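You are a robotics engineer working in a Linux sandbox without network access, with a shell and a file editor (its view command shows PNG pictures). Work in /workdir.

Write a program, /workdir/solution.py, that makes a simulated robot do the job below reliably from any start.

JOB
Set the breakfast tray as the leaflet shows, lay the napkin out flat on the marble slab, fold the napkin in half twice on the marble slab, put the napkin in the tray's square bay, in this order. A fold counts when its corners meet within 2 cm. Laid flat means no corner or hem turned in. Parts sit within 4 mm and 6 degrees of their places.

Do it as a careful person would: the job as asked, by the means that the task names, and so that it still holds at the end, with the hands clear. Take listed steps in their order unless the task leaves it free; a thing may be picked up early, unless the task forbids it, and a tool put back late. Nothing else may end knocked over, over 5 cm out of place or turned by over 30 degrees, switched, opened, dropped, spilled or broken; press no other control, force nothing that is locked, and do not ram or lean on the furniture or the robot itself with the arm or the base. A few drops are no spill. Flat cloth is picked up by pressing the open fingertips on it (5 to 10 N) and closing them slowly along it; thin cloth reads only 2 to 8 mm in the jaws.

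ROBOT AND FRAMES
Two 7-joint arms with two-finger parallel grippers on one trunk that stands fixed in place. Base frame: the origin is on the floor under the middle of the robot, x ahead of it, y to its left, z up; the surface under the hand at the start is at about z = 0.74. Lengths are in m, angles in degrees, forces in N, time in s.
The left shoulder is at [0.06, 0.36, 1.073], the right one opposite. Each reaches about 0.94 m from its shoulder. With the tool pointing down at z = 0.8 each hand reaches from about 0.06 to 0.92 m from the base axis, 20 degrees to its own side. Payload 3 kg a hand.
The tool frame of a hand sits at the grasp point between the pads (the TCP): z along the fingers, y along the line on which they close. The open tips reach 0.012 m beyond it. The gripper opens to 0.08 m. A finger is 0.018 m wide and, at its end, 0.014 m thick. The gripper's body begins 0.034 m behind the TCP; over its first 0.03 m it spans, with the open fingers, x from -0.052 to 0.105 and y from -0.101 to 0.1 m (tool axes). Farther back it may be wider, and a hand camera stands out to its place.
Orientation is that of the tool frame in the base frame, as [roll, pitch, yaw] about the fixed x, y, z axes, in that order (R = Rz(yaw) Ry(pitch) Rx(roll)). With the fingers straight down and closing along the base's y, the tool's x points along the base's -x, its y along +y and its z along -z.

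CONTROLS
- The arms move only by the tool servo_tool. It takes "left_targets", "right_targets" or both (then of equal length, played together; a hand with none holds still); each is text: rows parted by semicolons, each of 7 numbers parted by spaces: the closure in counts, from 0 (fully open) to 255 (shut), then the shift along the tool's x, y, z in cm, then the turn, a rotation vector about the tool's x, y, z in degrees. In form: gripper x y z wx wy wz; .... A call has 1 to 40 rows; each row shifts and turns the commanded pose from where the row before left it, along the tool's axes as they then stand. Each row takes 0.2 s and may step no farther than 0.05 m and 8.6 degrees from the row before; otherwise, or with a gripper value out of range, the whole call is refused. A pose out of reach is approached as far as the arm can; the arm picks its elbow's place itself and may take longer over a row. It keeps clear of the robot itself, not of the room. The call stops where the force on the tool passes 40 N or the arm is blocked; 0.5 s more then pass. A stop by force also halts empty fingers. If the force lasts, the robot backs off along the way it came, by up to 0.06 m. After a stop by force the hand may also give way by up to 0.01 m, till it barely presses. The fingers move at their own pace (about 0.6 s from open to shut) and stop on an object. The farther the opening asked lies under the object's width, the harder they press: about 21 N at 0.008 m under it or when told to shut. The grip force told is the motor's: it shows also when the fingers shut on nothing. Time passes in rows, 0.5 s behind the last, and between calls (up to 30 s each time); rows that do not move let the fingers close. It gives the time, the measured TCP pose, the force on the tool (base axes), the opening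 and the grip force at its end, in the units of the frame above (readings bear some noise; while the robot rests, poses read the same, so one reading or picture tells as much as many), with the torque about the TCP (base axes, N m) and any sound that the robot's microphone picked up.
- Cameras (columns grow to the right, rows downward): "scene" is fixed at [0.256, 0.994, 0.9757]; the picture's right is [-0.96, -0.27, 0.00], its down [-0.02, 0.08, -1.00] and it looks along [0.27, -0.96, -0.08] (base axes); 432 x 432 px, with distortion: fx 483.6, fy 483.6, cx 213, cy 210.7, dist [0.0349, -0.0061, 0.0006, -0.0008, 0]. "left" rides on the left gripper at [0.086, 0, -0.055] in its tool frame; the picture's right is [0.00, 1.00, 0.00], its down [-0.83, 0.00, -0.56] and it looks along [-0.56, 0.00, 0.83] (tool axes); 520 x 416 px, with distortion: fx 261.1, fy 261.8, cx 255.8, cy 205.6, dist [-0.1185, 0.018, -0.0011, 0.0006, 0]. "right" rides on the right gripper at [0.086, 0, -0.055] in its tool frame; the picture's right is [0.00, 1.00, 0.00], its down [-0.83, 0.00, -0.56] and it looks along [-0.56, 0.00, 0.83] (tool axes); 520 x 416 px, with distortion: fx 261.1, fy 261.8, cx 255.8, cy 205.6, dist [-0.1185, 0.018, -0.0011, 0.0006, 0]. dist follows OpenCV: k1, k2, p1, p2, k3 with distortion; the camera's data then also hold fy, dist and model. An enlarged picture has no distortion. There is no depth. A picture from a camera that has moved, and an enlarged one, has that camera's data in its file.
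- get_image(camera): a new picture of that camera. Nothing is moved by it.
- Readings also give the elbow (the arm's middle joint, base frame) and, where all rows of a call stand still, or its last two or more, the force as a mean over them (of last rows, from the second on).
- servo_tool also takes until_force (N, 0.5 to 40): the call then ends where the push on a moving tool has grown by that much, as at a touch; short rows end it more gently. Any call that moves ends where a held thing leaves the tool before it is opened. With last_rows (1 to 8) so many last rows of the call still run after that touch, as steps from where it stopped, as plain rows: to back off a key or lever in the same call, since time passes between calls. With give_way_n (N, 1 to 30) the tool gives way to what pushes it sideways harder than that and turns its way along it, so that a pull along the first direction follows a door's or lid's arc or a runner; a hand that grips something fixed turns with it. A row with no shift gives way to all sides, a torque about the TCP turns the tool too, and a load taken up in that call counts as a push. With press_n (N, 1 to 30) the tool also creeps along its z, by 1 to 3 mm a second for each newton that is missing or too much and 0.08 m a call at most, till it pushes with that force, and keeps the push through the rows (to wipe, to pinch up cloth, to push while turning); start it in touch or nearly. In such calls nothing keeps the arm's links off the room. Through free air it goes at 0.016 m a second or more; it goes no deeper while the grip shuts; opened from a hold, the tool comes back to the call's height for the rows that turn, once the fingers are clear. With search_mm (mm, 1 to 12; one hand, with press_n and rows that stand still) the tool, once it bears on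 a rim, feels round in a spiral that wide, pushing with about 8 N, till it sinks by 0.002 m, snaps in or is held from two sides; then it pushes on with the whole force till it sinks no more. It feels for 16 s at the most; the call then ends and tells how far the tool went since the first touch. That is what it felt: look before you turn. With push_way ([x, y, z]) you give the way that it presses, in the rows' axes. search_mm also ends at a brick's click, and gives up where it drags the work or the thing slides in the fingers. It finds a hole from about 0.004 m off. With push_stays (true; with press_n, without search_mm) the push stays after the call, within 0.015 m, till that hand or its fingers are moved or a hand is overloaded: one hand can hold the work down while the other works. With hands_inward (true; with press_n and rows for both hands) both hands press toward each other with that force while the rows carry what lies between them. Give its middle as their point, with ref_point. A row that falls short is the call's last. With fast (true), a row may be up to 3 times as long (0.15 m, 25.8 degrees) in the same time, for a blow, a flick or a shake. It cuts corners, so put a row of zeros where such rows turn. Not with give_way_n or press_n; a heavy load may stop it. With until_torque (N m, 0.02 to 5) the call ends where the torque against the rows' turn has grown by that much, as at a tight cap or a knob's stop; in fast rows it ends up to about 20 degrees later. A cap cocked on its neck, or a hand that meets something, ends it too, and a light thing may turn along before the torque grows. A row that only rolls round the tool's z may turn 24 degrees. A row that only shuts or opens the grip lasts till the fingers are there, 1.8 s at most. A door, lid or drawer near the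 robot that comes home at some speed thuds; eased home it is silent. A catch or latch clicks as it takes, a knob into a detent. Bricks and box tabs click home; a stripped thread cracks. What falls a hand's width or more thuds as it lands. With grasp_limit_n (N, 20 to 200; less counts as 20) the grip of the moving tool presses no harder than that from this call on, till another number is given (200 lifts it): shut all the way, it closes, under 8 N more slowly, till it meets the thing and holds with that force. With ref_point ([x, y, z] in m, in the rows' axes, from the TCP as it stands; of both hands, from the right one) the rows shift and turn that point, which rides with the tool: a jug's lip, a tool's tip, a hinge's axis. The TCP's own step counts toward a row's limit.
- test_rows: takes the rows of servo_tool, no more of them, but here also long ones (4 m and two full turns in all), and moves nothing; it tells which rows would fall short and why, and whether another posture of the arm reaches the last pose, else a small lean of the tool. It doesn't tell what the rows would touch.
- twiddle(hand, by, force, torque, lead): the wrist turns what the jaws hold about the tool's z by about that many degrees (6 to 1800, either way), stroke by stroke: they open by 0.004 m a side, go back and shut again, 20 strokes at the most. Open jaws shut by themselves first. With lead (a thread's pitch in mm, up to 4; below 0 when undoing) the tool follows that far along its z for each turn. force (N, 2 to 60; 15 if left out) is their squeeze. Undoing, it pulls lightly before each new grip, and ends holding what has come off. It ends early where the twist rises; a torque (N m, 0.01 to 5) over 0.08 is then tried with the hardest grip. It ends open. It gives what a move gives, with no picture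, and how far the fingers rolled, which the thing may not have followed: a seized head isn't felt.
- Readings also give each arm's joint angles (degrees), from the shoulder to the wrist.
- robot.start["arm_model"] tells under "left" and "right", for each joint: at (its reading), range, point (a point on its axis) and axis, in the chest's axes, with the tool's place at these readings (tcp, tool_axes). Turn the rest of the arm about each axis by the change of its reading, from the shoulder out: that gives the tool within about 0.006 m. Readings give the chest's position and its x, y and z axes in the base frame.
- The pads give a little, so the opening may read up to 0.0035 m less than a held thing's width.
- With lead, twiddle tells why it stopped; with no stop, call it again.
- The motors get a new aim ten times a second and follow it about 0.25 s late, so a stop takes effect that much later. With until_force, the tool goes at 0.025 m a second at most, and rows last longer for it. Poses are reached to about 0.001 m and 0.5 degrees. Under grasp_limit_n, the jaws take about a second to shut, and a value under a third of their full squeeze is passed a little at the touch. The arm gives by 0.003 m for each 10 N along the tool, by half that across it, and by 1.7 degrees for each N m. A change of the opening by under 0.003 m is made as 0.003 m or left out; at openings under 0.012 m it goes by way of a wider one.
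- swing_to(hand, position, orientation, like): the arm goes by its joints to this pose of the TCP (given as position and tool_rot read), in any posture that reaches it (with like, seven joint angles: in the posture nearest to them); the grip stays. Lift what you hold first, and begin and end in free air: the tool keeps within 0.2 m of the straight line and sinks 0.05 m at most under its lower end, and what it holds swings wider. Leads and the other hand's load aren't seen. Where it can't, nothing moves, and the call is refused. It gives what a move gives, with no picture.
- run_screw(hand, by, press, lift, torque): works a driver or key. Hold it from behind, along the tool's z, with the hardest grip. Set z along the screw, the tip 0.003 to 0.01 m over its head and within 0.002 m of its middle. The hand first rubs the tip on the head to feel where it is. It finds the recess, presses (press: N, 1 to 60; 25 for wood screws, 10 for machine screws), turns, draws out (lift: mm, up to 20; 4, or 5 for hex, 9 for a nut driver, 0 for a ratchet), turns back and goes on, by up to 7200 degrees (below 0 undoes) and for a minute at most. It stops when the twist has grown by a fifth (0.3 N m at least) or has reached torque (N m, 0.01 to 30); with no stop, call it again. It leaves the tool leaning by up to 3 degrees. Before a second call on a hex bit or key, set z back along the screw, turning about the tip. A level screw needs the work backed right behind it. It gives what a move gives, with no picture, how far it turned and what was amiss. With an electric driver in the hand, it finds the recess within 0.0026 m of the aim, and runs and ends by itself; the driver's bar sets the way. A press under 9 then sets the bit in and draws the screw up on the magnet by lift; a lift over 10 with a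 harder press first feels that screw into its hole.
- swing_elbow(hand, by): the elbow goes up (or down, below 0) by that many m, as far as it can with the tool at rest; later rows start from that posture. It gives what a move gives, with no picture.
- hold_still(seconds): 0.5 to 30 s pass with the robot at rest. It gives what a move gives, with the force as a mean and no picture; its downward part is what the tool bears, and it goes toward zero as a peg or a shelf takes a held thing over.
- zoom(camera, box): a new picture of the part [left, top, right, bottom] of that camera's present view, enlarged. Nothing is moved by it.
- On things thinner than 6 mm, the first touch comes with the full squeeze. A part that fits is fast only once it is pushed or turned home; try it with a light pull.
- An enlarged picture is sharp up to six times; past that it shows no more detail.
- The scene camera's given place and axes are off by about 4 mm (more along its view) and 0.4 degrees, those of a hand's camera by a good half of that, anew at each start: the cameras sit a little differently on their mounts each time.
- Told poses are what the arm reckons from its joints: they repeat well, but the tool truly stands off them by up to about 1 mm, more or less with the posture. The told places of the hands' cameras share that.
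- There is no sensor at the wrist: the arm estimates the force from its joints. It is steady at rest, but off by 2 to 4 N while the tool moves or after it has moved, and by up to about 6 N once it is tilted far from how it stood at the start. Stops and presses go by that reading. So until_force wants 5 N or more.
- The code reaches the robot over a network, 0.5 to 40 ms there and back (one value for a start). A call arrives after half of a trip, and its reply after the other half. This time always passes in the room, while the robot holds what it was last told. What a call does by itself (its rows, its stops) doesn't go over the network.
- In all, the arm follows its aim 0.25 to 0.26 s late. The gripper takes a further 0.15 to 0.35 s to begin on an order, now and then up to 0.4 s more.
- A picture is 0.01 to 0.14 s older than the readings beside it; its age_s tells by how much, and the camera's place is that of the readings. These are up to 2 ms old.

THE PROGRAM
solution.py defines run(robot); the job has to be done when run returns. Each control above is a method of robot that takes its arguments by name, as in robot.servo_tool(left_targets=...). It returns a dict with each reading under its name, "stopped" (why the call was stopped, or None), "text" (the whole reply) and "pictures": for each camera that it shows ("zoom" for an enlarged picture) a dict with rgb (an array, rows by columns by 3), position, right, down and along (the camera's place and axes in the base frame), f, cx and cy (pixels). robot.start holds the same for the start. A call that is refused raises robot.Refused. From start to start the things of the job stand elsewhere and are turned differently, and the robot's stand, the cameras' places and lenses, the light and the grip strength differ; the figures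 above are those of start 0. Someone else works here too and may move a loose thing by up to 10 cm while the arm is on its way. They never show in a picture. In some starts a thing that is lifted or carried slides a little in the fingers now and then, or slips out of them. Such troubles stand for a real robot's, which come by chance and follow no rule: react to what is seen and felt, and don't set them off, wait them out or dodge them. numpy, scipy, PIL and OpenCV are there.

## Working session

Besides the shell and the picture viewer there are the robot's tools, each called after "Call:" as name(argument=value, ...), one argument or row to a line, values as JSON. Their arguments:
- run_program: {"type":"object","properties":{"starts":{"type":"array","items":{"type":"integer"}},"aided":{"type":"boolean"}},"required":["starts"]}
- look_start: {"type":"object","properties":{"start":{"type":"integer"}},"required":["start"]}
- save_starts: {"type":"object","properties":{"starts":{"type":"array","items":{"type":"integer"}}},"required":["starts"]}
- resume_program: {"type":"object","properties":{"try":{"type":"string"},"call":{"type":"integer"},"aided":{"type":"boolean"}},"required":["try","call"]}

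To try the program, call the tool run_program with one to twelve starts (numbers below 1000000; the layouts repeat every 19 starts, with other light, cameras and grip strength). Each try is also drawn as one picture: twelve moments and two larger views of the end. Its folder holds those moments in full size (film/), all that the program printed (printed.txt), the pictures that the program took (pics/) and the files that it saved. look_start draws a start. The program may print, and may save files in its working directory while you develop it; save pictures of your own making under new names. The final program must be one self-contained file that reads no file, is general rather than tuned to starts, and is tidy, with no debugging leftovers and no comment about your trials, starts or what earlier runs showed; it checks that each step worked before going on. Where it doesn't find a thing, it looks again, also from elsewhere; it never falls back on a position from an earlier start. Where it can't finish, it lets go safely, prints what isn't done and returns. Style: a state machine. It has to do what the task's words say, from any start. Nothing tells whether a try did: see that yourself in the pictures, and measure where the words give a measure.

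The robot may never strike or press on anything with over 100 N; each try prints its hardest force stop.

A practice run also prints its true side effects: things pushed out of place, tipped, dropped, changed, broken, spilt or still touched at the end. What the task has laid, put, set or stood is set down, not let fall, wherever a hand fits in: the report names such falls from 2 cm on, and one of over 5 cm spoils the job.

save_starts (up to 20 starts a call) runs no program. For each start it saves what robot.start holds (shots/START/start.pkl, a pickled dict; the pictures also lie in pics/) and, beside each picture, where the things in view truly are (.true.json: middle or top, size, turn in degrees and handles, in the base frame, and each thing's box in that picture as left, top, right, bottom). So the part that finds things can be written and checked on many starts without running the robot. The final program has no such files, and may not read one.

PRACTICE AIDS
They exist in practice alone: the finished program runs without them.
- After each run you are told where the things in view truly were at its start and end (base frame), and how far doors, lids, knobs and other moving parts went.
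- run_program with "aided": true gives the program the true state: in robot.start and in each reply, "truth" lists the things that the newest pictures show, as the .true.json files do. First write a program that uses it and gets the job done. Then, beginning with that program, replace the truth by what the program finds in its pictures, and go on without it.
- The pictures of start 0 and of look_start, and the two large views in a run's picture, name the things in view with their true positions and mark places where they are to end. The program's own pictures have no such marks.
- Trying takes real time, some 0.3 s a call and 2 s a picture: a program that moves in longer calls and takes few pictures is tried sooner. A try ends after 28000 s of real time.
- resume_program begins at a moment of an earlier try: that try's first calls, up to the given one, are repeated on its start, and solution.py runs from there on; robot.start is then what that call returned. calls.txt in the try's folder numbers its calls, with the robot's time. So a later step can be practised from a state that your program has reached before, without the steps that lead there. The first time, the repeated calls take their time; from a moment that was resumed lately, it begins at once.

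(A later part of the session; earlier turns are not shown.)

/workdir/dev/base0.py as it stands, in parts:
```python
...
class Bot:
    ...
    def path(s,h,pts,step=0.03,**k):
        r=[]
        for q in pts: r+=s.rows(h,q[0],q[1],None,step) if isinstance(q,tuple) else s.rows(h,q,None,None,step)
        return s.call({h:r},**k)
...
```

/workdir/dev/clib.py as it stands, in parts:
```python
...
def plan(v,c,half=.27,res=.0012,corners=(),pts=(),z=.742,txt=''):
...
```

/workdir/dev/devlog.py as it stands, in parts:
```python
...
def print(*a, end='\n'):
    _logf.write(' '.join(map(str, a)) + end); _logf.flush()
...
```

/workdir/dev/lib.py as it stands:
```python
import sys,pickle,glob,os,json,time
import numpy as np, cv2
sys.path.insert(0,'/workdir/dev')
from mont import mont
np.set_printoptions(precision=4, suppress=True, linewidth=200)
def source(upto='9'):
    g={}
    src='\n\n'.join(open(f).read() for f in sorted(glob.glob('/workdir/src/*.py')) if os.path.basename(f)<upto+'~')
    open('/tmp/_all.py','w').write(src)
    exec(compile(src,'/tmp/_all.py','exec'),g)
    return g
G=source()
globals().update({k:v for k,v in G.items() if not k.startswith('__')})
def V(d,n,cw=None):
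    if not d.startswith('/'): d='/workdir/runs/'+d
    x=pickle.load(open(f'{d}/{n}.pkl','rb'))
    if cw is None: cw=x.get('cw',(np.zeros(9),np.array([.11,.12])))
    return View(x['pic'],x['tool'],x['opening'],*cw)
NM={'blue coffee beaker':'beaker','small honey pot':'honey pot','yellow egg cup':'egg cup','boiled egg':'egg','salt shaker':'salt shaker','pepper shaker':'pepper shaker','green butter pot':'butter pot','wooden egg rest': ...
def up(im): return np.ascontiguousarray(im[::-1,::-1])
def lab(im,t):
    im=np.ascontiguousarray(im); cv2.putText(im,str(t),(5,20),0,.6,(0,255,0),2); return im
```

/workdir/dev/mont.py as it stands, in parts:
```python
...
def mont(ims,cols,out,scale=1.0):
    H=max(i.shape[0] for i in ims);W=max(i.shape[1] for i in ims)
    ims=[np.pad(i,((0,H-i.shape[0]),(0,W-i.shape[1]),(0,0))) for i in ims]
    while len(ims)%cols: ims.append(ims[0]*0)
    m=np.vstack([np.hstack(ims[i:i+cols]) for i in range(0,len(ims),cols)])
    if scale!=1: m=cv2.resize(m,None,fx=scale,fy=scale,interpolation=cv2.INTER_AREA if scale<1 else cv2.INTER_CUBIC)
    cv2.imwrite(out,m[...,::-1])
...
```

```bash
cd /workdir; grep -v "^  v[0-9]\|elbow\|  survey" runs/062_start313/log.txt | cut -c1-250 | awk '/== SMOOTH/{f=1} f' | head -110
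```

```text
== SMOOTH 468.5
  smooth (0, 0.011, 0) 0 [ 0.6384 -0.1831  0.7545  5.499  -1.0854 -0.205 ] 0.0554 [0.84 2.78 4.02]
  smooth (0.011, 0, 90) 0 [ 0.6224  0.0825  0.7551  4.101   1.2041 -0.0139] 0.055 [ 1.03 -1.61  3.65]
NAP SMOOTH0 [[0.312, 0.09, 0.741], [0.33, -0.228, 0.741], [0.642, -0.186, 0.748], [0.631, 0.107, 0.75]] 0.98 0.755
PAIRS SMOOTH0 293/293 315/315 319/319 320/319 430/430 450/450 z [ 1.  1.  8. 10.]
== READ_NAPKIN 499.9
  sheet (array([-0.0132, -0.0009,  4.0871]), array([0.3253, 0.3275]), np.float64(0.956))
  flat 00 0.96 [  0.31     0.0893 -86.0574] 01 0.98 [ 0.3326 -0.2264  1.7747] 10 0.96 [   0.6313    0.112  -175.7684] 11 0.78 [ 0.6525 -0.2088 95.5323]
== SMOOTH 513.3
  smooth (0.006, 0.006, 45) -16 [  0.6157  -0.1769   0.7563  50.4595  11.7194 -10.9375] 0.0784 [-0.19 -0.56  3.7 ]
NAP SMOOTH0 [[0.312, 0.09, 0.741], [0.331, -0.228, 0.741], [0.649, -0.199, 0.757], [0.631, 0.107, 0.75]] 0.99 0.757
PAIRS SMOOTH0 307/307 319/319 320/319 320/319 444/444 450/450 z [ 1.  1. 17. 10.]
== READ_NAPKIN 526.8
  sheet (array([-0.0131, -0.    ,  4.1406]), array([0.3255, 0.3269]), np.float64(0.962))
  flat 00 0.96 [  0.3099   0.0893 -86.0039] 01 0.98 [ 0.3329 -0.2261  1.9728] 10 0.96 [   0.6312    0.1122 -175.5703] 11 0.95 [ 0.6558 -0.2091 95.1523]
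== OFFER 531.5
  end [-0.1852  0.1499] [-0.1627 -0.1655]
  drag None [-0.9283  0.8225 -0.1   ] [-0.2282  0.0245 -0.8   ] [ 0.6 -1.   3.3] [ 2.4 -1.7  3.4]
NAP OFFER0 [[0.251, 0.143, 0.733], [0.252, -0.175, 0.733], [0.57, -0.165, 0.756], [0.571, 0.141, 0.75]] 0.98 0.756
PAIRS OFFER0 306/306 318/318 319/318 320/320 444/443 449/449 z [-7. -7. 16. 10.]
== READ_NAPKIN 554.6
  sheet (array([-0.0713,  0.0432,  0.4163]), array([0.303 , 0.3252]), np.float64(0.966))
  follow [-3.      0.      0.6529] 0.97
  end [-0.2468  0.2031] [-0.2432 -0.1131]
== FOLD 566.4
  SWING right [  0.3903  -0.1749   0.8703  90.004   -5.4462 -30.1142] [7.9, -4.4, 18.2, 160.4, -94.9, 16.3, 27.8]
  SWING left [  0.3893   0.1446   0.8704 -90.0287   1.6605 -29.9927] [16.5, -2.0, 12.5, 157.8, -96.8, 15.2, 32.6]
HARD 577.2 {} stopped in row 12 (left hand): the force on the tool passed its limit at 40 N (the readings are from after the stop); the commanded pose is now the me
  joints -20 [12.8, 21.8, 22.5, 156.7, -120.2, 25.4, 61.9] [24.6, 22.1, 15.4, 153.4, -121.0, 22.3, 68.7] stopped in row 12 (left hand): the force on the tool passed its limit at 40 N (the readings are from after the stop); the commanded pose is now t
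NAP under [[0.253, 0.144, 0.736], [0.253, -0.175, 0.733], [0.57, -0.165, 0.756], [0.571, 0.141, 0.75]] 0.98 0.756
Trouble while folding the napkin: the fingers did not get under the napkin.
== FREE_NAPKIN 577.2
HARD 581.1 {} stopped in row 4 (left hand): the force on the tool passed its limit at 40 N (the readings are from after the stop); the commanded pose is now the mea
  SWING left [ 0.4197  0.56    1.0702  0.2    -0.2    -0.0007] [-29.5, -23.5, 0.3, 143.2, 0.4, 60.4, -29.2]
  SWING right [ 0.42   -0.56    1.0699 -0.1998  0.0993 -0.2003] [-29.6, -23.6, 0.4, 143.4, 0.5, 60.2, -29.2]
NAP FREE_NAPKIN0 [[0.255, 0.14, 0.702], [0.261, -0.174, 0.702], [0.546, -0.166, 0.757], [0.548, 0.142, 0.75]] 0.89 0.757
PAIRS FREE_NAPKIN0 290/285 297/293 308/308 314/314 426/422 430/427 z [-38. -38.  17.  10.]
== READ_NAPKIN 594.7
  sheet (array([-0.0825,  0.0445,  0.0962]), array([0.279, 0.327]), np.float64(0.965))
  follow [11.28    0.     -0.1741] 0.93
  end [-0.235   0.2031] [-0.2324 -0.1131]
== OFFER 601.1
  end [-0.235   0.2031] [-0.2324 -0.1131]
  drag None [ 0.2138 -0.7267 -0.1   ] [ 0.1015  0.0002 -0.1   ] [ 0.4 -1.5  3.9] [4.3 0.7 2.2]
NAP OFFER0 [[0.255, 0.14, 0.693], [0.26, -0.173, 0.691], [0.537, -0.168, 0.757], [0.54, 0.14, 0.75]] 0.86 0.757
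PAIRS OFFER0 285/277 291/285 308/308 313/313 422/418 424/420 z [-47. -49.  17.  10.]
== READ_NAPKIN 622.6
  SWING right [ 0.4687 -0.0601  1.1017 -0.226   0.3361  9.8988] [34.6, -3.5, -0.4, 116.7, 6.0, 75.0, 32.4]
  sheet (array([-0.087 ,  0.043 ,  0.0962]), array([0.27 , 0.327]), np.float64(0.965))
  follow [-1.2  0.   0. ] 0.91
  end [-0.2432  0.2031] [-0.2432 -0.1131]
== FOLD 636.7
  SWING right [  0.3901  -0.1753   0.8697  90.231   -5.4316 -30.1326] [16.7, -4.1, 9.4, 160.3, -95.6, 17.1, 28.0]
  SWING left [  0.3892   0.1444   0.8701 -89.684    2.0514 -30.0789] [15.0, -2.0, 14.3, 157.8, -96.0, 15.6, 32.3]
  joints -20 [20.4, 13.7, 13.6, 158.4, -112.4, 18.0, 54.6] [24.0, 15.4, 13.1, 155.4, -114.4, 16.3, 59.1] None
NAP under [[0.258, 0.143, 0.696], [0.269, -0.181, 0.717], [0.537, -0.168, 0.757], [0.54, 0.14, 0.75]] 0.86 0.757
NAP shut [[0.259, 0.14, 0.692], [0.244, -0.173, 0.733], [0.537, -0.168, 0.757], [0.54, 0.14, 0.75]] 0.87 0.757
  intool left 0.0
  intool right 0.002 [14.9 28.8 18. ]
Trouble while folding the napkin: the napkin's end was not well caught.
== FREE_NAPKIN 660.2
  SWING left [ 0.4202  0.5599  1.0699  0.2    -0.2    -0.0007] [-29.5, -23.5, 0.4, 143.2, 0.3, 60.3, -29.1]
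  SWING right [ 0.4199 -0.5608  1.07   -0.0997  0.1997 -0.2003] [-29.4, -23.5, 0.2, 143.2, 0.4, 60.2, -29.3]
NAP FREE_NAPKIN0 [[0.259, 0.14, 0.682], [0.26, -0.174, 0.686], [0.528, -0.167, 0.757], [0.529, 0.141, 0.75]] 0.84 0.757
PAIRS FREE_NAPKIN0 277/268 278/270 308/308 314/314 415/408 419/414 z [-58. -54.  17.  10.]
== READ_NAPKIN 679.0
  sheet (array([-0.0922,  0.043 ,  0.0962]), array([0.2595, 0.327 ]), np.float64(0.973))
  follow [-10.32    -1.2      0.4353] 0.94
  end [-0.2547  0.2019] [-0.2523 -0.1143]
== OFFER 685.4
  end [-0.2547  0.2019] [-0.2523 -0.1143]
  drag None [-0.583  -0.2948  0.    ] [-0.3963  0.5518 -0.1   ] [-1.2 -1.6  3.1] [-0.4 -2.3  3.8]
NAP OFFER0 [[0.254, 0.144, 0.723], [0.256, -0.174, 0.717], [0.562, -0.167, 0.757], [0.567, 0.137, 0.75]] 0.95 0.757
PAIRS OFFER0 304/304 309/306 314/313 318/318 439/438 441/440 z [-17. -23.  17.  10.]
== READ_NAPKIN 706.9
  SWING right [ 0.4686 -0.0604  1.101   0.0175 -0.201  10.    ] [34.7, -3.3, -0.4, 116.5, 5.6, 75.2, 32.4]
  sheet (array([-0.075 ,  0.0437,  0.0962]), array([0.294 , 0.3255]), np.float64(0.977))
  follow [-1.2     1.68   -0.6094] 0.94
  end [-0.2165  0.2048] [-0.2199 -0.1114]
== OFFER 720.8
  end [-0.2165  0.2048] [-0.2199 -0.1114]
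  drag None [-0.5848  0.2472 -0.1   ] [-0.3985 -0.1987 -0.2   ] [ 1.4 -1.7  5.1] [ 4.7 -0.6  3.3]
NAP OFFER0 [[0.26, 0.143, 0.692], [0.265, -0.177, 0.692], [0.538, -0.167, 0.757], [0.541, 0.138, 0.75]] 0.86 0.757
PAIRS OFFER0 281/273 287/281 305/305 320/320 421/416 423/419 z [-48. -48.  17.  10.]
== READ_NAPKIN 741.0
  sheet (array([-0.087 ,  0.0422,  0.0962]), array([0.27  , 0.3255]), np.float64(0.972))
  follow [-1.8  -0.48  0.  ] 0.85
  end [-0.2438  0.2026] [-0.2438 -0.1136]
== FOLD 752.0
  SWING right [  0.3903  -0.1757   0.87    90.431   -5.3263 -30.1514] [17.2, -4.2, 8.7, 160.4, -95.7, 16.9, 27.8]
  SWING left [  0.3896   0.1442   0.8695 -89.754    1.908  -29.883 ] [16.1, -1.8, 13.0, 157.6, -96.3, 15.4, 32.4]
  joints -20 [21.2, 13.7, 13.1, 158.4, -112.2, 18.0, 54.9] [24.2, 15.4, 13.1, 155.5, -114.8, 16.5, 59.7] None
NAP under [[0.26, 0.143, 0.693], [0.268, -0.181, 0.717], [0.537, -0.167, 0.757], [0.541, 0.138, 0.75]] 0.86 0.757
NAP shut [[0.262, 0.143, 0.691], [0.269, -0.18, 0.716], [0.537, -0.167, 0.757], [0.54, 0.138, 0.75]] 0.86 0.757
  intool left 0.0
  intool right 0.002
Trouble while folding the napkin: the napkin's end was not well caught.
== FREE_NAPKIN 775.3
  SWING left [ 0.4195  0.5602  1.0696 -0.1    -0.1     0.0002] [-29.3, -23.5, 0.2, 143.2, 0.2, 60.4, -29.3]
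  SWING right [ 0.4192 -0.5606  1.0695  0.1002  0.2002 -0.0997] [-29.6, -23.6, 0.3, 143.4, 0.4, 60.2, -29.5]
NAP FREE_NAPKIN0 [[0.259, 0.141, 0.682], [0.261, -0.175, 0.685], [0.527, -0.167, 0.757], [0.529, 0.14, 0.75]] 0.83 0.757
PAIRS FREE_NAPKIN0 276/266 278/270 307/307 316/316 415/408 419/414 z [-58. -55.  17.  10.]
== READ_NAPKIN 793.9
  sheet (array([-0.0923,  0.0422,  0.0962]), array([0.2595, 0.3255]), np.float64(0.975))
  follow [-10.8     -0.48     0.1741] 0.92
  end [-0.2551  0.2022] [-0.2541 -0.1141]
== OFFER 800.3
  end [-0.2551  0.2022] [-0.2541 -0.1141]
  drag None [-0.583  -1.6213 -0.1   ] [0.5037 0.3241 0.    ] [-0.9 -0.7  4.1] [-1.1 -1.   4.8]
NAP OFFER0 [[0.255, 0.146, 0.724], [0.258, -0.173, 0.715], [0.561, -0.165, 0.757], [0.567, 0.137, 0.75]] 0.94 0.757
```

```bash
cd /workdir; for s in 315 316 317 342 344; do echo "--- $s"; grep -E "^== (SPREAD|TURN|FOLD|SMOOTH)|flat|meet|tips|even|PAIRS (FOLD|SMOOTH|SPREAD|TURN)|drawn|checks|NOROOM|Trouble" runs/062_start$s/log.txt | sed -E 's/\[ *[-0-9. ]{20,}\]//g' | cut -c1-120 | tr '\n' '|' | sed 's/|==/\n==/g; s/PAIRS [A-Z_]*//g; s/  */ /g' | awk '{gsub(/\/[0-9]+/,""); print}' | cut -c1-200; done
```

```text
--- 315
== SPREAD 444.4|SHORT left ['left_joint angles: [54.5, 18.6, 2.3, 127.7, 26.3, 30.5, -89.0]', 'left hand out of reach, approached as f|0 55 76 117 207 279 302 z [11. 1. 1. 1.]
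== SPREAD 518.4|0 108 214 278 292 313 435 z [3. 1. 1. 1.]
== TURN_OVER 622.5|0 315 318 319 325 450 454 z [ 1. 1. 2. 13.]
== SMOOTH 690.5|0 318 320 321 324 450 458 z [ 1. 1. 1. 11.]| flat 10 0.73 00 0.98 11 0.97 01 0.97 
== SMOOTH 749.0|0 316 320 321 324 449 457 z [ 1. 1. 1. 10.]| flat 10 0.91 00 0.98 11 0.97 01 0.97 
== FOLD 848.2| drawn [-3, 13]|1 4 14 319 319 323 323 z [2. 1. 1. 5.]| tips [np.float32(0.88), np.float32(0.77)]| even 0.83| even 0.92| meet 15.0 [332. 163.]
== SPREAD 892.8|0 49 62 77 109 134 182 z [ 1. 20. 1. 1.]
== SPREAD 928.0|0 41 87 87 185 261 270 z [ 1. 1. 25. 41.]
== SPREAD 976.0|0 90 157 197 220 225 376 z [ 1. 2. 1. 14.]
== SPREAD 1048.6|0 242 247 274 318 375 386 z [ 1. 1. 19. 5.]
== SMOOTH 1114.5|0 243 266 277 317 379 399 z [ 1. 1. 16. 7.]| flat 10 0.98 00 0.98 11 0.76 10 0.69 
== SMOOTH 1159.9|0 252 278 300 322 360 446 z [ 1. 1. 12. 5.]
== TURN_OVER 1279.3|0 286 298 319 323 409 456 z [ 1. 1. 6. 21.]
== SMOOTH 1344.5|0 306 319 320 321 440 454 z [ 1. 1. 6. 22.]| flat 11 0.89 10 0.82 01 0.96 00 0.96 
== SMOOTH 1402.9|0 310 320 321 322 446 454 z [ 1. 1. 6. 20.]| flat 11 0.89 10 0.92 01 0.96 00 0.96 
== FOLD 1453.9| drawn [-1, 8]|1 5 25 300 302 319 321 z [1. 1. 5. 1.]| tips [np.float32(0.92), np.float32(0.6)]
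== SPREAD 1498.7|0 40 64 133 159 169 191 z [ 1. 4. 6. 16.]
== SPREAD 1534.0|0 134 136 181 270 280 360 z [ 6. 1. 16. 20.]
== SPREAD 1584.2|0 260 300 307 318 379 455 z [ 5. 1. 1. 20.]|
--- 316
== SPREAD 414.6|0 236 258 306 319 389 407 z [ 1. 1. 3. 13.]
== TURN_OVER 515.1|0 316 319 323 324 453 454 z [1. 1. 3. 1.]
== SMOOTH 580.9|0 317 322 323 324 454 456 z [1. 1. 3. 1.]| flat 01 0.92 11 0.97 00 0.95 10 0.97 
== FOLD 659.8|Trouble while folding the napkin: the napkin's end was not well caught.
== FOLD 708.5| drawn [-1, 3]|1 7 8 320 320 322 322 z [1. 1. 5. 6.]| tips [np.float32(0.68), np.float32(0.61)]
== SPREAD 752.6|0 25 93 114 128 207 221 z [1. 2. 2. 0.]
== SPREAD 785.0|0 37 137 155 239 246 364 z [16. 15. 3. 19.]
== SPREAD 868.3|0 69 117 183 212 245 343 z [12. 1. 5. 18.]
== SPREAD 916.5|0 273 275 284 320 403 410 z [9. 1. 6. 3.]
== SMOOTH 986.9|0 277 292 295 321 412 425 z [10. 1. 6. 1.]| flat 01 0.98 11 0.98 10 0.73 11 0.77 
== SMOOTH 1032.2|0 290 305 316 321 430 441 z [2. 1. 6. 7.]| flat 01 0.98 11 0.98 00 0.66 10 0.82 
== SMOOTH 1082.0| NOROOM|0 307 316 319 321 441 453 z [1. 1. 6. 7.]| flat 01 0.98 11 0.98 00 0.84 10 0.82 
== FOLD 1154.2| drawn [2, -2]|1 9 14 310 316 316 322 z [ 1. 8. 10. 8.]| tips [np.float32(0.95), np.float32(0.94)]| even 0.9| even 0.91| meet 4.0 [333. 164.]| tips [np.float32(0.96), np.float32(0.97)]|
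== FOLD 1295.8| checks [-3. 1.2] 0.3794851050593059| drawn [3, 1]|2 6 8 11 29 29 31 z [19. 7. 3. 4.]| tips [np.float32(0.73)]| even 0.71| meet 10.0 [166. 168.]| tips [np.float32(0.88)]| even 0.79| mee
--- 317
== SPREAD 416.1|0 267 296 300 314 396 436 z [1. 1. 1. 8.]
== TURN 479.6|0 266 305 309 310 397 443 z [1. 1. 2. 8.]
== SMOOTH 523.3|0 265 308 317 318 409 444 z [1. 1. 1. 1.]| flat 10 0.89 00 0.97 11 0.63 00 0.57 
== SMOOTH 581.6|0 265 305 316 318 406 443 z [1. 1. 1. 1.]| flat 10 0.89 00 0.97 11 0.66 01 0.69 
== SMOOTH 628.4|0 266 298 314 318 408 436 z [1. 1. 1. 1.]| flat 10 0.89 00 0.97 01 0.47 01 0.85 
== TURN_OVER 711.6|0 310 318 325 326 448 457 z [1. 1. 4. 4.]
== SMOOTH 776.2|0 313 316 325 326 449 456 z [1. 1. 3. 3.]| flat 11 0.89 10 0.98 01 0.81 00 0.97 
== SMOOTH 820.9|0 319 320 325 326 455 458 z [1. 1. 3. 5.]| flat 11 0.89 10 0.98 01 0.94 00 0.97 
== FOLD 888.2| drawn [-4, 3]|1 5 7 313 318 320 325 z [1. 1. 6. 5.]| tips [np.float32(0.93), np.float32(0.89)]| even 0.85| even 0.9| meet 5.0 [335. 163.]| tips [np.float32(0.94), np.float32(0.89)]| eve
== FOLD 1031.8| checks [-8.28 -0.72] 0.5758263247741997| drawn [3, -2]|2 7 15 21 203 207 214 z [ 1. 1. 8. 18.]| tips [np.float32(0.59)]| even -0.32| meet inf [165. 167.]
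== SPREAD 1077.6|0 111 136 147 227 237 331 z [1. 1. 6. 5.]
== SPREAD 1125.6|0 111 123 129 177 247 304 z [ 7. 10. 10. 1.]
== SPREAD 1189.2|0 88 104 158 159 252 317 z [19. 10. 9. 0.]
== SPREAD 1220.3|0 104 268 271 272 298 360 z [10. 10. 9. 8.]
== SPREAD 1284.2|0 254 296 302 319 406 421 z [ 5. 10. 1. 17.]
== TURN 1349.4|0 258 298 300 310 407 417 z [ 6. 10. 1. 16.]
== SMOOTH 1394.0|0 259 272 306 316 407 411 z [ 4. 10. 1. 0.]
== TURN_OVER 1471.7|0 306 314 314 319 426 459 z [ 1. 1. 2. 10.]
== SMOOTH 1537.1|0 311 314 314 317 427 460 z [ 1. 1. 2. 10.]| flat 01 0.89 11 0.98 00 0.92 10 0.85 
== SMOOTH 1583.4|0 309 313 314 317 426 459 z [ 1. 1. 2. 10.]| flat 01 0.88 11 0.98 00 0.92 10 0.86 |
--- 342
Trouble while seating a part: the left hand was stopped on its way (stopped in row 8 (left hand): the held thing left th
== SPREAD 469.6|Trouble while laying the napkin flat: the napkin slipped.
== SPREAD 562.7|0 197 218 250 251 307 336 z [20. 12. 1. 2.]
== SPREAD 627.1|0 44 127 167 176 267 290 z [1. 7. 5. 3.]
== SPREAD 697.6|0 45 65 109 109 161 196 z [ 1. 22. 1. 14.]
== SPREAD 745.6|Trouble while laying the napkin flat: the napkin was not carried (it slipped).
== SPREAD 826.5|SHORT left ['left_joint angles: [-64.3, -24.3, 129.9, 130.7, 31.1, 37.6, -94.4]', 'left hand out of reach, approached |Trouble while laying the napkin flat: the napkin was not carried 
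== SPREAD 915.2|0 159 174 261 262 282 322 z [ 6. 11. 2. 6.]
== SPREAD 993.8|0 80 89 168 263 276 287 z [20. 15. 3. 1.]
== SPREAD 1042.3|0 285 315 315 317 430 440 z [18. 3. 1. 5.]
== SMOOTH 1118.1|0 302 314 318 322 432 455 z [12. 4. 1. 5.]| flat 01 0.86 11 0.98 00 0.83 10 0.88 
== SMOOTH 1173.8|0 303 314 318 323 434 455 z [7. 4. 1. 5.]| flat 01 0.95 11 0.98 00 0.83 10 0.88 
== FOLD 1253.0| drawn [-1, -1]|1 9 14 310 313 320 323 z [ 7. 1. 10. 12.]| tips [np.float32(0.68), np.float32(0.88)]
== SPREAD 1298.6|0 26 52 140 158 184 198 z [1. 7. 1. 1.]
== SPREAD 1334.5|0 37 229 265 280 293 302 z [ 1. 18. 3. 1.]
== SPREAD 1398.2|0 104 105 115 180 225 290 z [1. 4. 3. 1.]
== SPREAD 1444.5|0 299 304 306 310 422 440 z [ 1. 1. 1. 17.]
== SMOOTH 1500.6|0 307 311 312 318 438 444 z [1. 3. 1. 8.]| flat 10 0.96 00 0.90 11 0.88 01 0.83 
== SMOOTH 1561.2|0 309 311 312 318 440 444 z [1. 3. 1. 8.]| flat 10 0.96 00 0.90 11 0.88 01 0.83 |
--- 344
Trouble while seating a part: the pepper shaker is not where it was.
== SPREAD 421.0|SHORT left ['left_joint angles: [23.0, 13.5, 24.1, 139.0, -42.0, 23.2, 80.5]', 'left hand out of reach, approached as |0 215 266 308 321 380 409 z [10. 1. 1. 15.]
== TURN_OVER 527.8|0 319 323 324 325 455 458 z [1. 1. 1. 1.]
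== SMOOTH 591.8|0 322 322 324 325 457 458 z [1. 1. 1. 1.]| flat 01 0.96 11 0.96 00 0.92 10 0.95 
== FOLD 669.2| drawn [14, 0]|1 18 31 317 320 322 326 z [ 1. 1. 14. 22.]| tips [np.float32(0.73), np.float32(0.87)]| even 0.73| even 0.88| meet 29.0 [338. 159.]
== SPREAD 713.0|0 118 169 187 218 256 397 z [ 1. 1. 15. 17.]
== SPREAD 743.1|0 79 137 205 213 253 380 z [1. 1. 9. 3.]
== SPREAD 840.2|0 45 95 135 259 260 298 z [ 1. 25. 14. 12.]
== SPREAD 873.8|0 308 310 314 316 436 446 z [ 1. 18. 17. 1.]
== SMOOTH 941.1|0 314 317 321 321 445 455 z [ 1. 10. 1. 1.]| flat 00 0.93 01 0.97 10 0.94 11 0.94 
== FOLD 1020.6| drawn [-3, 9]|1 3 16 312 314 318 320 z [ 9. 7. 1. 15.]| tips [np.float32(0.92), np.float32(0.82)]| even 0.79| even 0.88| meet 8.0 [332. 163.]| tips [np.float32(0.93), np.float32(0.84)]
== FOLD 1163.8| checks [-1.32 -7.68] 0.4542968299070107| drawn [3, -2]|2 4 5 5 7 9 10 z [4. 5. 1. 4.]| tips [np.float32(0.91)]| even 0.89| meet 9.0 [170. 165.]| tips [np.float32(0.94)]| even 0.9| meet
```

```bash
cd /workdir; cat > dev/sw.py <<'EOF'
# surveys after chosen states in several runs: sw.py 'FOLD' 062_start315 ...
import sys; sys.path.insert(0,'/workdir/dev')
from clib import *
import re
out=[]
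for name in sys.argv[2:]:
    d='/workdir/runs/'+name
    L=open(d+'/log.txt').read().split('\n'); S=np.array([float(x) for x in re.findall(r'-?\d+\.?\d*',[l for l in L if l.startswith(('slab','BASE'))][-1].split('[')[1])[:3]])
    T=[]; st=''
    for i,l in enumerate(L):
        if l.startswith('NAP') and '[[' in l: T=np.array(eval(re.search(r'\[\[.*\]\]',l)[0])); st=l.split()[1]
        m=re.match(r'  (v\d+) *$',l)
        if m and os.path.exists(d+'/'+m[1]+'_survey.pkl') and re.match(sys.argv[1],st):
            nx=[x.split()[1] for x in L[i:] if x.startswith('==')]
            out.append(plan(V(d,m[1]+'_survey'),S+[-.06,0.03,0],half=.2,res=.0008,pts=T,txt=f'{name[-3:]} {m[1]} {st} > {nx[0] if nx else ""} '+','.join('%.0f'%((t[2]-.74)*1000) for t in T)))
mont(out,4,'/workdir/view/a.png'); print(len(out))
EOF
python3 dev/sw.py 'FOLD' 062_start315 062_start316 062_start317 062_start342 062_start344
```

```text
11
```

View /workdir/view/a.png

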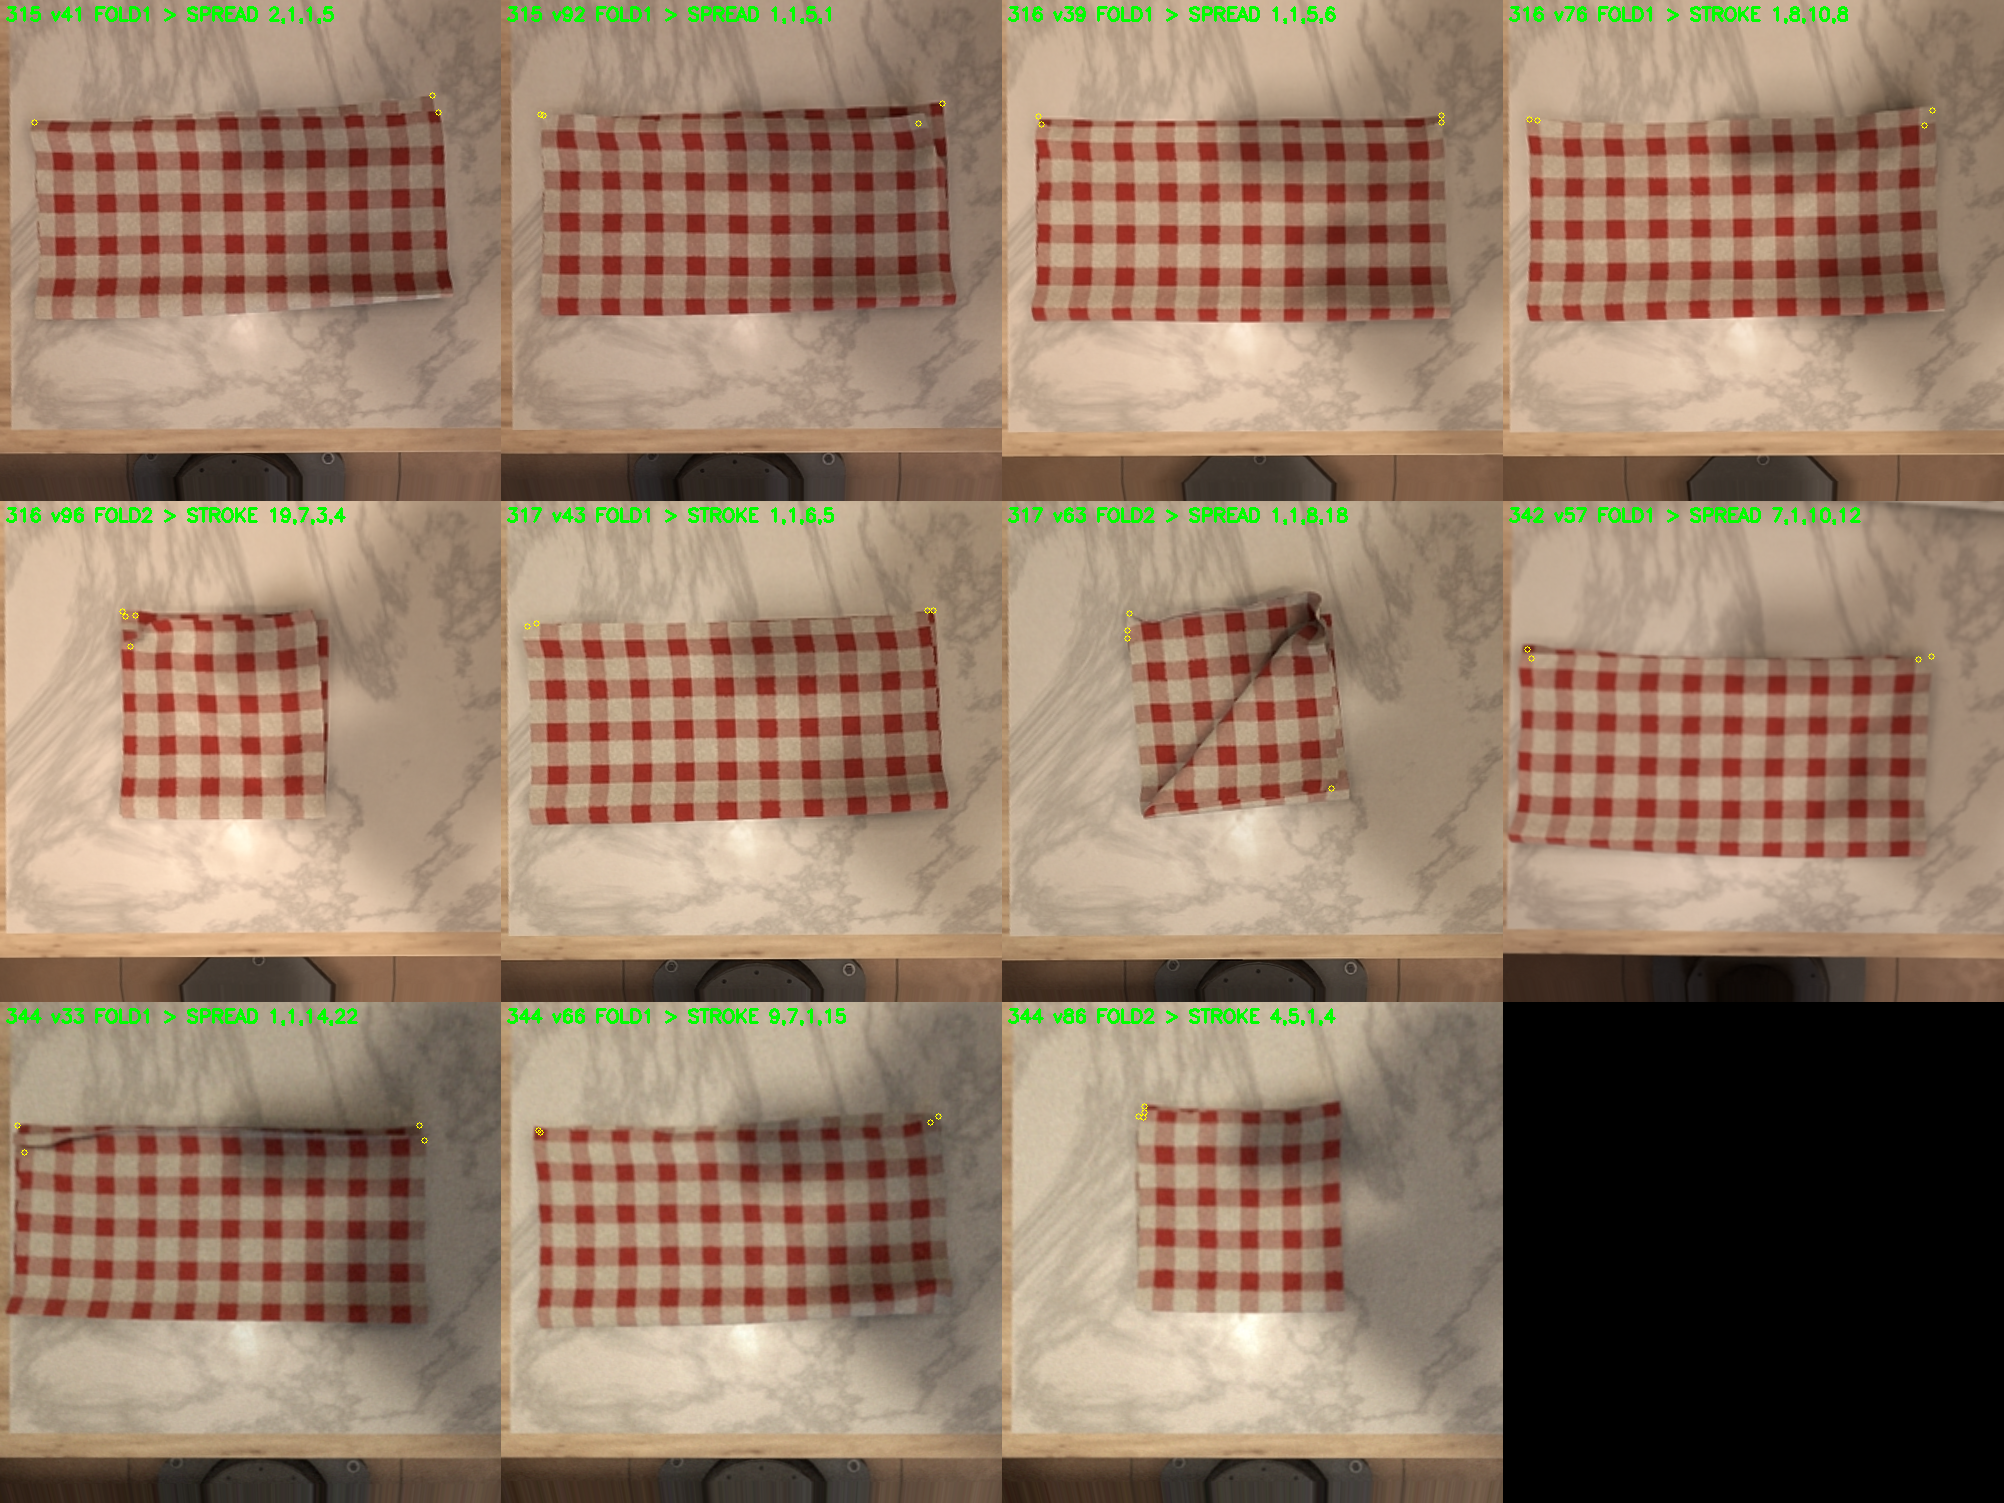

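```bash
cd /workdir; awk '/== FOLD 1031/{f=1} /== SPREAD 1077/{f=0} f' runs/062_start317/log.txt | grep -v "^  v[0-9]\|SWING" | cut -c1-200; echo; awk '/== FOLD 669/{f=1} /== SPREAD 713/{f=0} f' runs/062_start344/log.txt | grep -v "^  v[0-9]\|SWING" | cut -c1-200; echo;  awk '/== FOLD 848/{f=1} /== SPREAD 892/{f=0} f' runs/062_start315/log.txt | grep -v "^  v[0-9]\|SWING" | cut -c1-200; cat dev/f3.py | head -40
```

```text
== FOLD 1031.8
  joints -30 [14.7, 18.3, 26.0, 150.1, -125.0, 25.9, 69.6] [28.0, 19.7, 17.4, 145.7, -118.0, 24.4, 68.4] None
NAP under [[0.62, 0.066, 0.741], [0.615, 0.066, 0.741], [0.312, 0.065, 0.763], [0.302, 0.062, 0.731]] 0.48 0.768
NAP shut [[0.614, 0.064, 0.741], [0.607, 0.065, 0.741], [0.307, 0.053, 0.768], [0.306, 0.062, 0.718]] 0.47 0.768
  intool left 0.0022 [ 8.3 -0.3 -7.5]
  intool right 0.0022
  carry (array([  0.3646,   0.0447,   0.9002, -89.8261]), 0.0022) (array([ 0.3659, -0.0839,  0.8994, 90.2443]), 0.0022) 
  taut 0.06357875641922044 0.06740007418393544 0.15876204822227283 -0.0049871563240844055 [-0.9 -1.2 -1.2] [2.4 4.3 0.9]
NAP taut [[0.585, 0.066, 0.741], [0.578, 0.068, 0.741], [0.363, 0.057, 0.907], [0.344, -0.079, 0.762]] 0.35 0.907
  intool left 0.0022 [ 8.5 -0.7 -7.4]
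  intool right 0.0022
  carry (array([  0.446 ,   0.047 ,   0.8769, -89.3886]), 0.0022) (array([ 0.4466, -0.0856,  0.8774, 90.3799]), 0.0022) 
  carry (array([  0.5012,   0.0473,   0.8262, -89.5125]), 0.0022) (array([ 0.5022, -0.0853,  0.8273, 90.2712]), 0.0022) 
NAP k1 [[0.585, 0.066, 0.741], [0.578, 0.068, 0.741], [0.499, 0.057, 0.833], [0.419, -0.087, 0.75]] 0.27 0.833
  checks [-8.28 -0.72] 0.5758263247741997
  carry (array([  0.5389,   0.0441,   0.7914, -83.0181]), 0.0022) (array([ 0.5554, -0.0878,  0.7917, 96.727 ]), 0.0022) 
  carry (array([  0.5662,   0.0477,   0.7663, -82.8033]), 0.0022) (array([ 0.5823, -0.084 ,  0.7665, 96.711 ]), 0.0022) 
NAP end [[0.584, 0.068, 0.741], [0.577, 0.069, 0.741], [0.567, 0.057, 0.773], [0.453, -0.094, 0.759]] 0.24 0.773
  intool left 0.0022 [19.9 27.4 14.9] [21.9 20.9 17.1] [ 8.4 -0.6 -7.8]
  intool right 0.0022
  drawn [3, -2]
NAP FOLD2 [[0.584, 0.069, 0.741], [0.577, 0.069, 0.741], [0.597, 0.067, 0.748], [0.457, -0.094, 0.758]] 0.25 0.765
PAIRS FOLD2 7/7 15/13 21/20 203/202 207/207 214/213 z [ 1.  1.  8. 18.]
== READ_NAPKIN 1064.9
  elbow right [3.4, 4.9, 29.0, 107.2, 3.1, 77.5, 31.5] 1076.8 -> [3.4, 4.9, 29.0, 107.2, 3.1, 77.4, 31.5] 1077.6 [ 1.4  0.4 -0.4  0.1 -0.2  0.4]
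  sheet (array([-0.0198,  0.0417,  5.9178]), array([0.1652, 0.1667]), np.float64(0.914))
  tips [np.float32(0.59)]
  even -0.32
  meet inf [165. 167.]

== FOLD 669.2
  joints -30 [12.8, 14.5, 20.8, 156.6, -120.1, 27.9, 60.1] [23.7, 15.6, 13.5, 153.4, -121.8, 24.8, 65.9] None
NAP under [[0.622, 0.148, 0.741], [0.628, -0.175, 0.741], [0.317, -0.177, 0.754], [0.325, 0.143, 0.744]] 0.95 0.766
NAP shut [[0.604, 0.157, 0.741], [0.622, -0.167, 0.741], [0.32, -0.177, 0.745], [0.323, 0.139, 0.74]] 0.94 0.758
  intool left 0.0022 [ 8.7  0.4 21. ]
  intool right 0.0022 [14.1  0.3 15.5]
  carry (array([  0.3665,   0.1302,   0.8997, -89.9   ]), 0.0019) (array([ 0.3671, -0.1617,  0.9003, 89.8426]), 0.0022) 
  taut 0.1458149941285879 0.1515002970294118 0.32442299013633763 0.0002751708948373171 [ 0.9 -4.8 -0.4] [1.  3.3 0.3]
NAP taut [[0.573, 0.155, 0.741], [0.59, -0.164, 0.741], [0.369, -0.183, 0.887], [0.371, 0.144, 0.881]] 0.66 0.901
  intool left 0.0019 [ 8.4  0.7 19.9]
  intool right 0.0022 [14.2  0.9 14.9]
  carry (array([  0.4406,   0.1349,   0.8747, -89.6857]), 0.0019) (array([ 0.4449, -0.1659,  0.8743, 89.9602]), 0.0022) 
  carry (array([  0.4961,   0.1349,   0.8244, -89.5857]), 0.0019) (array([ 0.4999, -0.1666,  0.8244, 89.9986]), 0.0022) 
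NAP k1 [[0.574, 0.155, 0.741], [0.59, -0.164, 0.741], [0.502, -0.182, 0.811], [0.5, 0.144, 0.805]] 0.5 0.824
  carry (array([  0.5224,   0.1456,   0.7896, -87.5197]), 0.0019) (array([ 0.5385, -0.1549,  0.7897, 92.3205]), 0.0022) 
  carry (array([  0.5506,   0.1477,   0.7648, -87.414 ]), 0.0019) (array([ 0.5671, -0.1541,  0.7639, 92.3709]), 0.0022) 
NAP end [[0.587, 0.158, 0.741], [0.588, -0.164, 0.741], [0.562, -0.169, 0.751], [0.545, 0.157, 0.747]] 0.49 0.764
  intool left 0.0019 [ 8.  42.8 10.2] [ 8.8  1.3 18.9]
  intool right 0.0022 [  9.7 -27.2  15.1] [13.9  0.8 14.8]
  drawn [14, 0]
NAP FOLD1 [[0.588, 0.158, 0.741], [0.588, -0.164, 0.741], [0.576, -0.168, 0.754], [0.566, 0.152, 0.762]] 0.48 0.762
PAIRS FOLD1 18/13 31/23 317/317 320/320 322/322 326/326 z [ 1.  1. 14. 22.]
== READ_NAPKIN 701.4
  elbow right [4.3, 4.5, 27.9, 107.5, 3.3, 77.3, 31.4] 712.2 -> [4.3, 4.5, 27.9, 107.5, 3.3, 77.3, 31.4] 713.0 [-0.6  0.  -0.3 -0.1 -0.1  0.3]
  sheet (array([ -0.0367,   0.0583, -90.3326]), array([0.3376, 0.1593]), np.float64(0.941))
  tips [np.float32(0.73), np.float32(0.87)]
  even 0.73
  even 0.88
  meet 29.0 [338. 159.]

== FOLD 848.2
  joints -30 [10.3, 12.4, 18.6, 160.1, -118.8, 30.0, 54.6] [39.3, 17.8, 4.6, 148.3, -111.4, 23.2, 62.5] None
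NAP under [[0.313, -0.221, 0.766], [0.63, -0.227, 0.741], [0.624, 0.093, 0.741], [0.312, 0.095, 0.761]] 0.99 0.766
NAP shut [[0.311, -0.221, 0.765], [0.626, -0.227, 0.741], [0.621, 0.094, 0.741], [0.309, 0.092, 0.763]] 0.98 0.765
  intool left 0.0019 [14.7  0.2 -5.9]
  intool right 0.0017 [13.2 -0.1 -5.4]
  carry (array([  0.3663,   0.0774,   0.9004, -89.5086]), 0.0019) (array([ 0.3678, -0.2088,  0.9006, 90.2066]), 0.0017) 
  taut 0.14376915384125166 0.15000333329629711 0.3214793240640687 0.0009316266573444015 [-0.4 -3.3  1.5] [1.1 2.6 0.9]
NAP taut [[0.367, -0.227, 0.908], [0.596, -0.225, 0.741], [0.588, 0.091, 0.741], [0.365, 0.099, 0.907]] 0.69 0.908
  intool left 0.0019 [14.4 -0.  -6.1]
  intool right 0.0017 [12.6  0.2 -4.9]
  carry (array([  0.4429,   0.0827,   0.8746, -89.7   ]), 0.0019) (array([ 0.4453, -0.2154,  0.8753, 90.2581]), 0.0017) 
  carry (array([  0.4977,   0.0829,   0.8244, -89.691 ]), 0.0019) (array([ 0.5002, -0.2159,  0.8245, 90.2487]), 0.0017) 
NAP k1 [[0.499, -0.227, 0.832], [0.596, -0.225, 0.741], [0.588, 0.091, 0.741], [0.496, 0.097, 0.831]] 0.53 0.832
  carry (array([  0.5388,   0.0806,   0.7905, -89.1088]), 0.0019) (array([ 0.5428, -0.2183,  0.79  , 90.5785]), 0.0017) 
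  carry (array([  0.5665,   0.0802,   0.7648, -89.1175]), 0.0019) (array([ 0.5719, -0.2189,  0.7643, 90.6983]), 0.0017) 
NAP end [[0.574, -0.231, 0.771], [0.608, -0.225, 0.741], [0.588, 0.092, 0.742], [0.568, 0.094, 0.77]] 0.51 0.771
  intool left 0.0019 [11.5 28.1 14.1] [13.8 -0.2 -5.5]
  intool right 0.0017 [13.2  0.  -4.6] [  3.3 -42.   10.6]
  drawn [-3, 13]
NAP FOLD1 [[0.595, -0.23, 0.742], [0.608, -0.225, 0.741], [0.587, 0.093, 0.741], [0.587, 0.093, 0.745]] 0.51 0.754
PAIRS FOLD1 4/0 14/14 319/319 319/319 323/323 323/323 z [2. 1. 1. 5.]
== READ_NAPKIN 881.1
  sheet (array([ -0.0292,   0.0396, -86.2697]), array([0.332 , 0.1633]), np.float64(0.934))
  tips [np.float32(0.88), np.float32(0.77)]
  even 0.83
  even 0.92
  meet 15.0 [332. 163.]
import sys,glob,re,numpy as np
from scipy.optimize import minimize
def arr(l): return np.array(eval(re.search(r'\[\[.*\]\]',l)[0]))
def sets(runs):
  for d in sorted(x for a in runs for x in glob.glob('/workdir/runs/%s_*'%a)):
    try: L=open(d+'/log.txt').read().split('\n')
    except OSError: continue
    ks=[i for i,l in enumerate(L) if l.startswith('NAP FOLD2 [[')]
    for k in ks:
        li=lambda p,k=k:[i for i,l in enumerate(L[:k+1]) if l.startswith(p) and '[[' in l]
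        k2,k1=li('NAP k1')[-1],li('NAP k1')[-2]
        K,K1,F,F1=arr(L[k2]),arr(L[k1]),arr(L[k]),arr(L[li('NAP FOLD1')[-1]])
        o=np.argsort(-K[:,2]); top,bot=o[:2],o[2:]; held1=set(np.argsort(-K1[:,2])[:2])
        t_in=[i for i in top if i in held1]; t_out=[i for i in top if i not in held1]; b_in=[i for i in bot if i in held1]; b_out=[i for i in bot if i not in held1]
        if len(t_in)!=1: continue
        order=[b_out[0],b_in[0],t_in[0],t_out[0]]
        nxt=[l for l in L[k+1:] if l.startswith('NAP STOW2 [[') or l.startswith('NAP FOLD')]
        S=arr(nxt[0])[order] if nxt and 'STOW' in nxt[0] else None
        yield dict(d=d,L=L,k=k,k2=k2,k1=k1,order=order,K=K[order],F=F[order],F1=F1[order],K1=K1[order],S=S)
mx=lambda T:max(np.linalg.norm(a-b) for a in T for b in T)*1000
if __name__=='__main__':
    R=[]
    for e in sets(sys.argv[1:]):
        F=e['F']; S=e['S'] if e['S'] is not None else F
        sh=lambda v:F+np.outer([0,0,1,1],[*v,0])
        c=(F[:2].mean(0)-F[2:].mean(0))[:2]
        g=lambda T:[np.linalg.norm(T[0]-T[1])*1000,np.linalg.norm(T[2]-T[3])*1000]
        r=[*g(e['F1']),*g(F),mx(F),mx(F[:,:2]),mx(sh(c)),mx(sh((F[1]-F[2])[:2]+[.004,0])),mx(S),mx(S[:,:2])]
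        R.append(r); print(e['d'][-12:],'f1 %2.0f %2.0f -> %2.0f %2.0f | 3D %2.0f 2D %2.0f | centroid %2.0f inner %2.0f | bay %2.0f %2.0f'%tuple(r),' z',np.round((F[:,2]-.74)*1000),np.round((S[:,2]-.747)*1000))
    R=np.array(R); print(R.mean(0).round(1),(R>20).mean(0).round(2),len(R))
```

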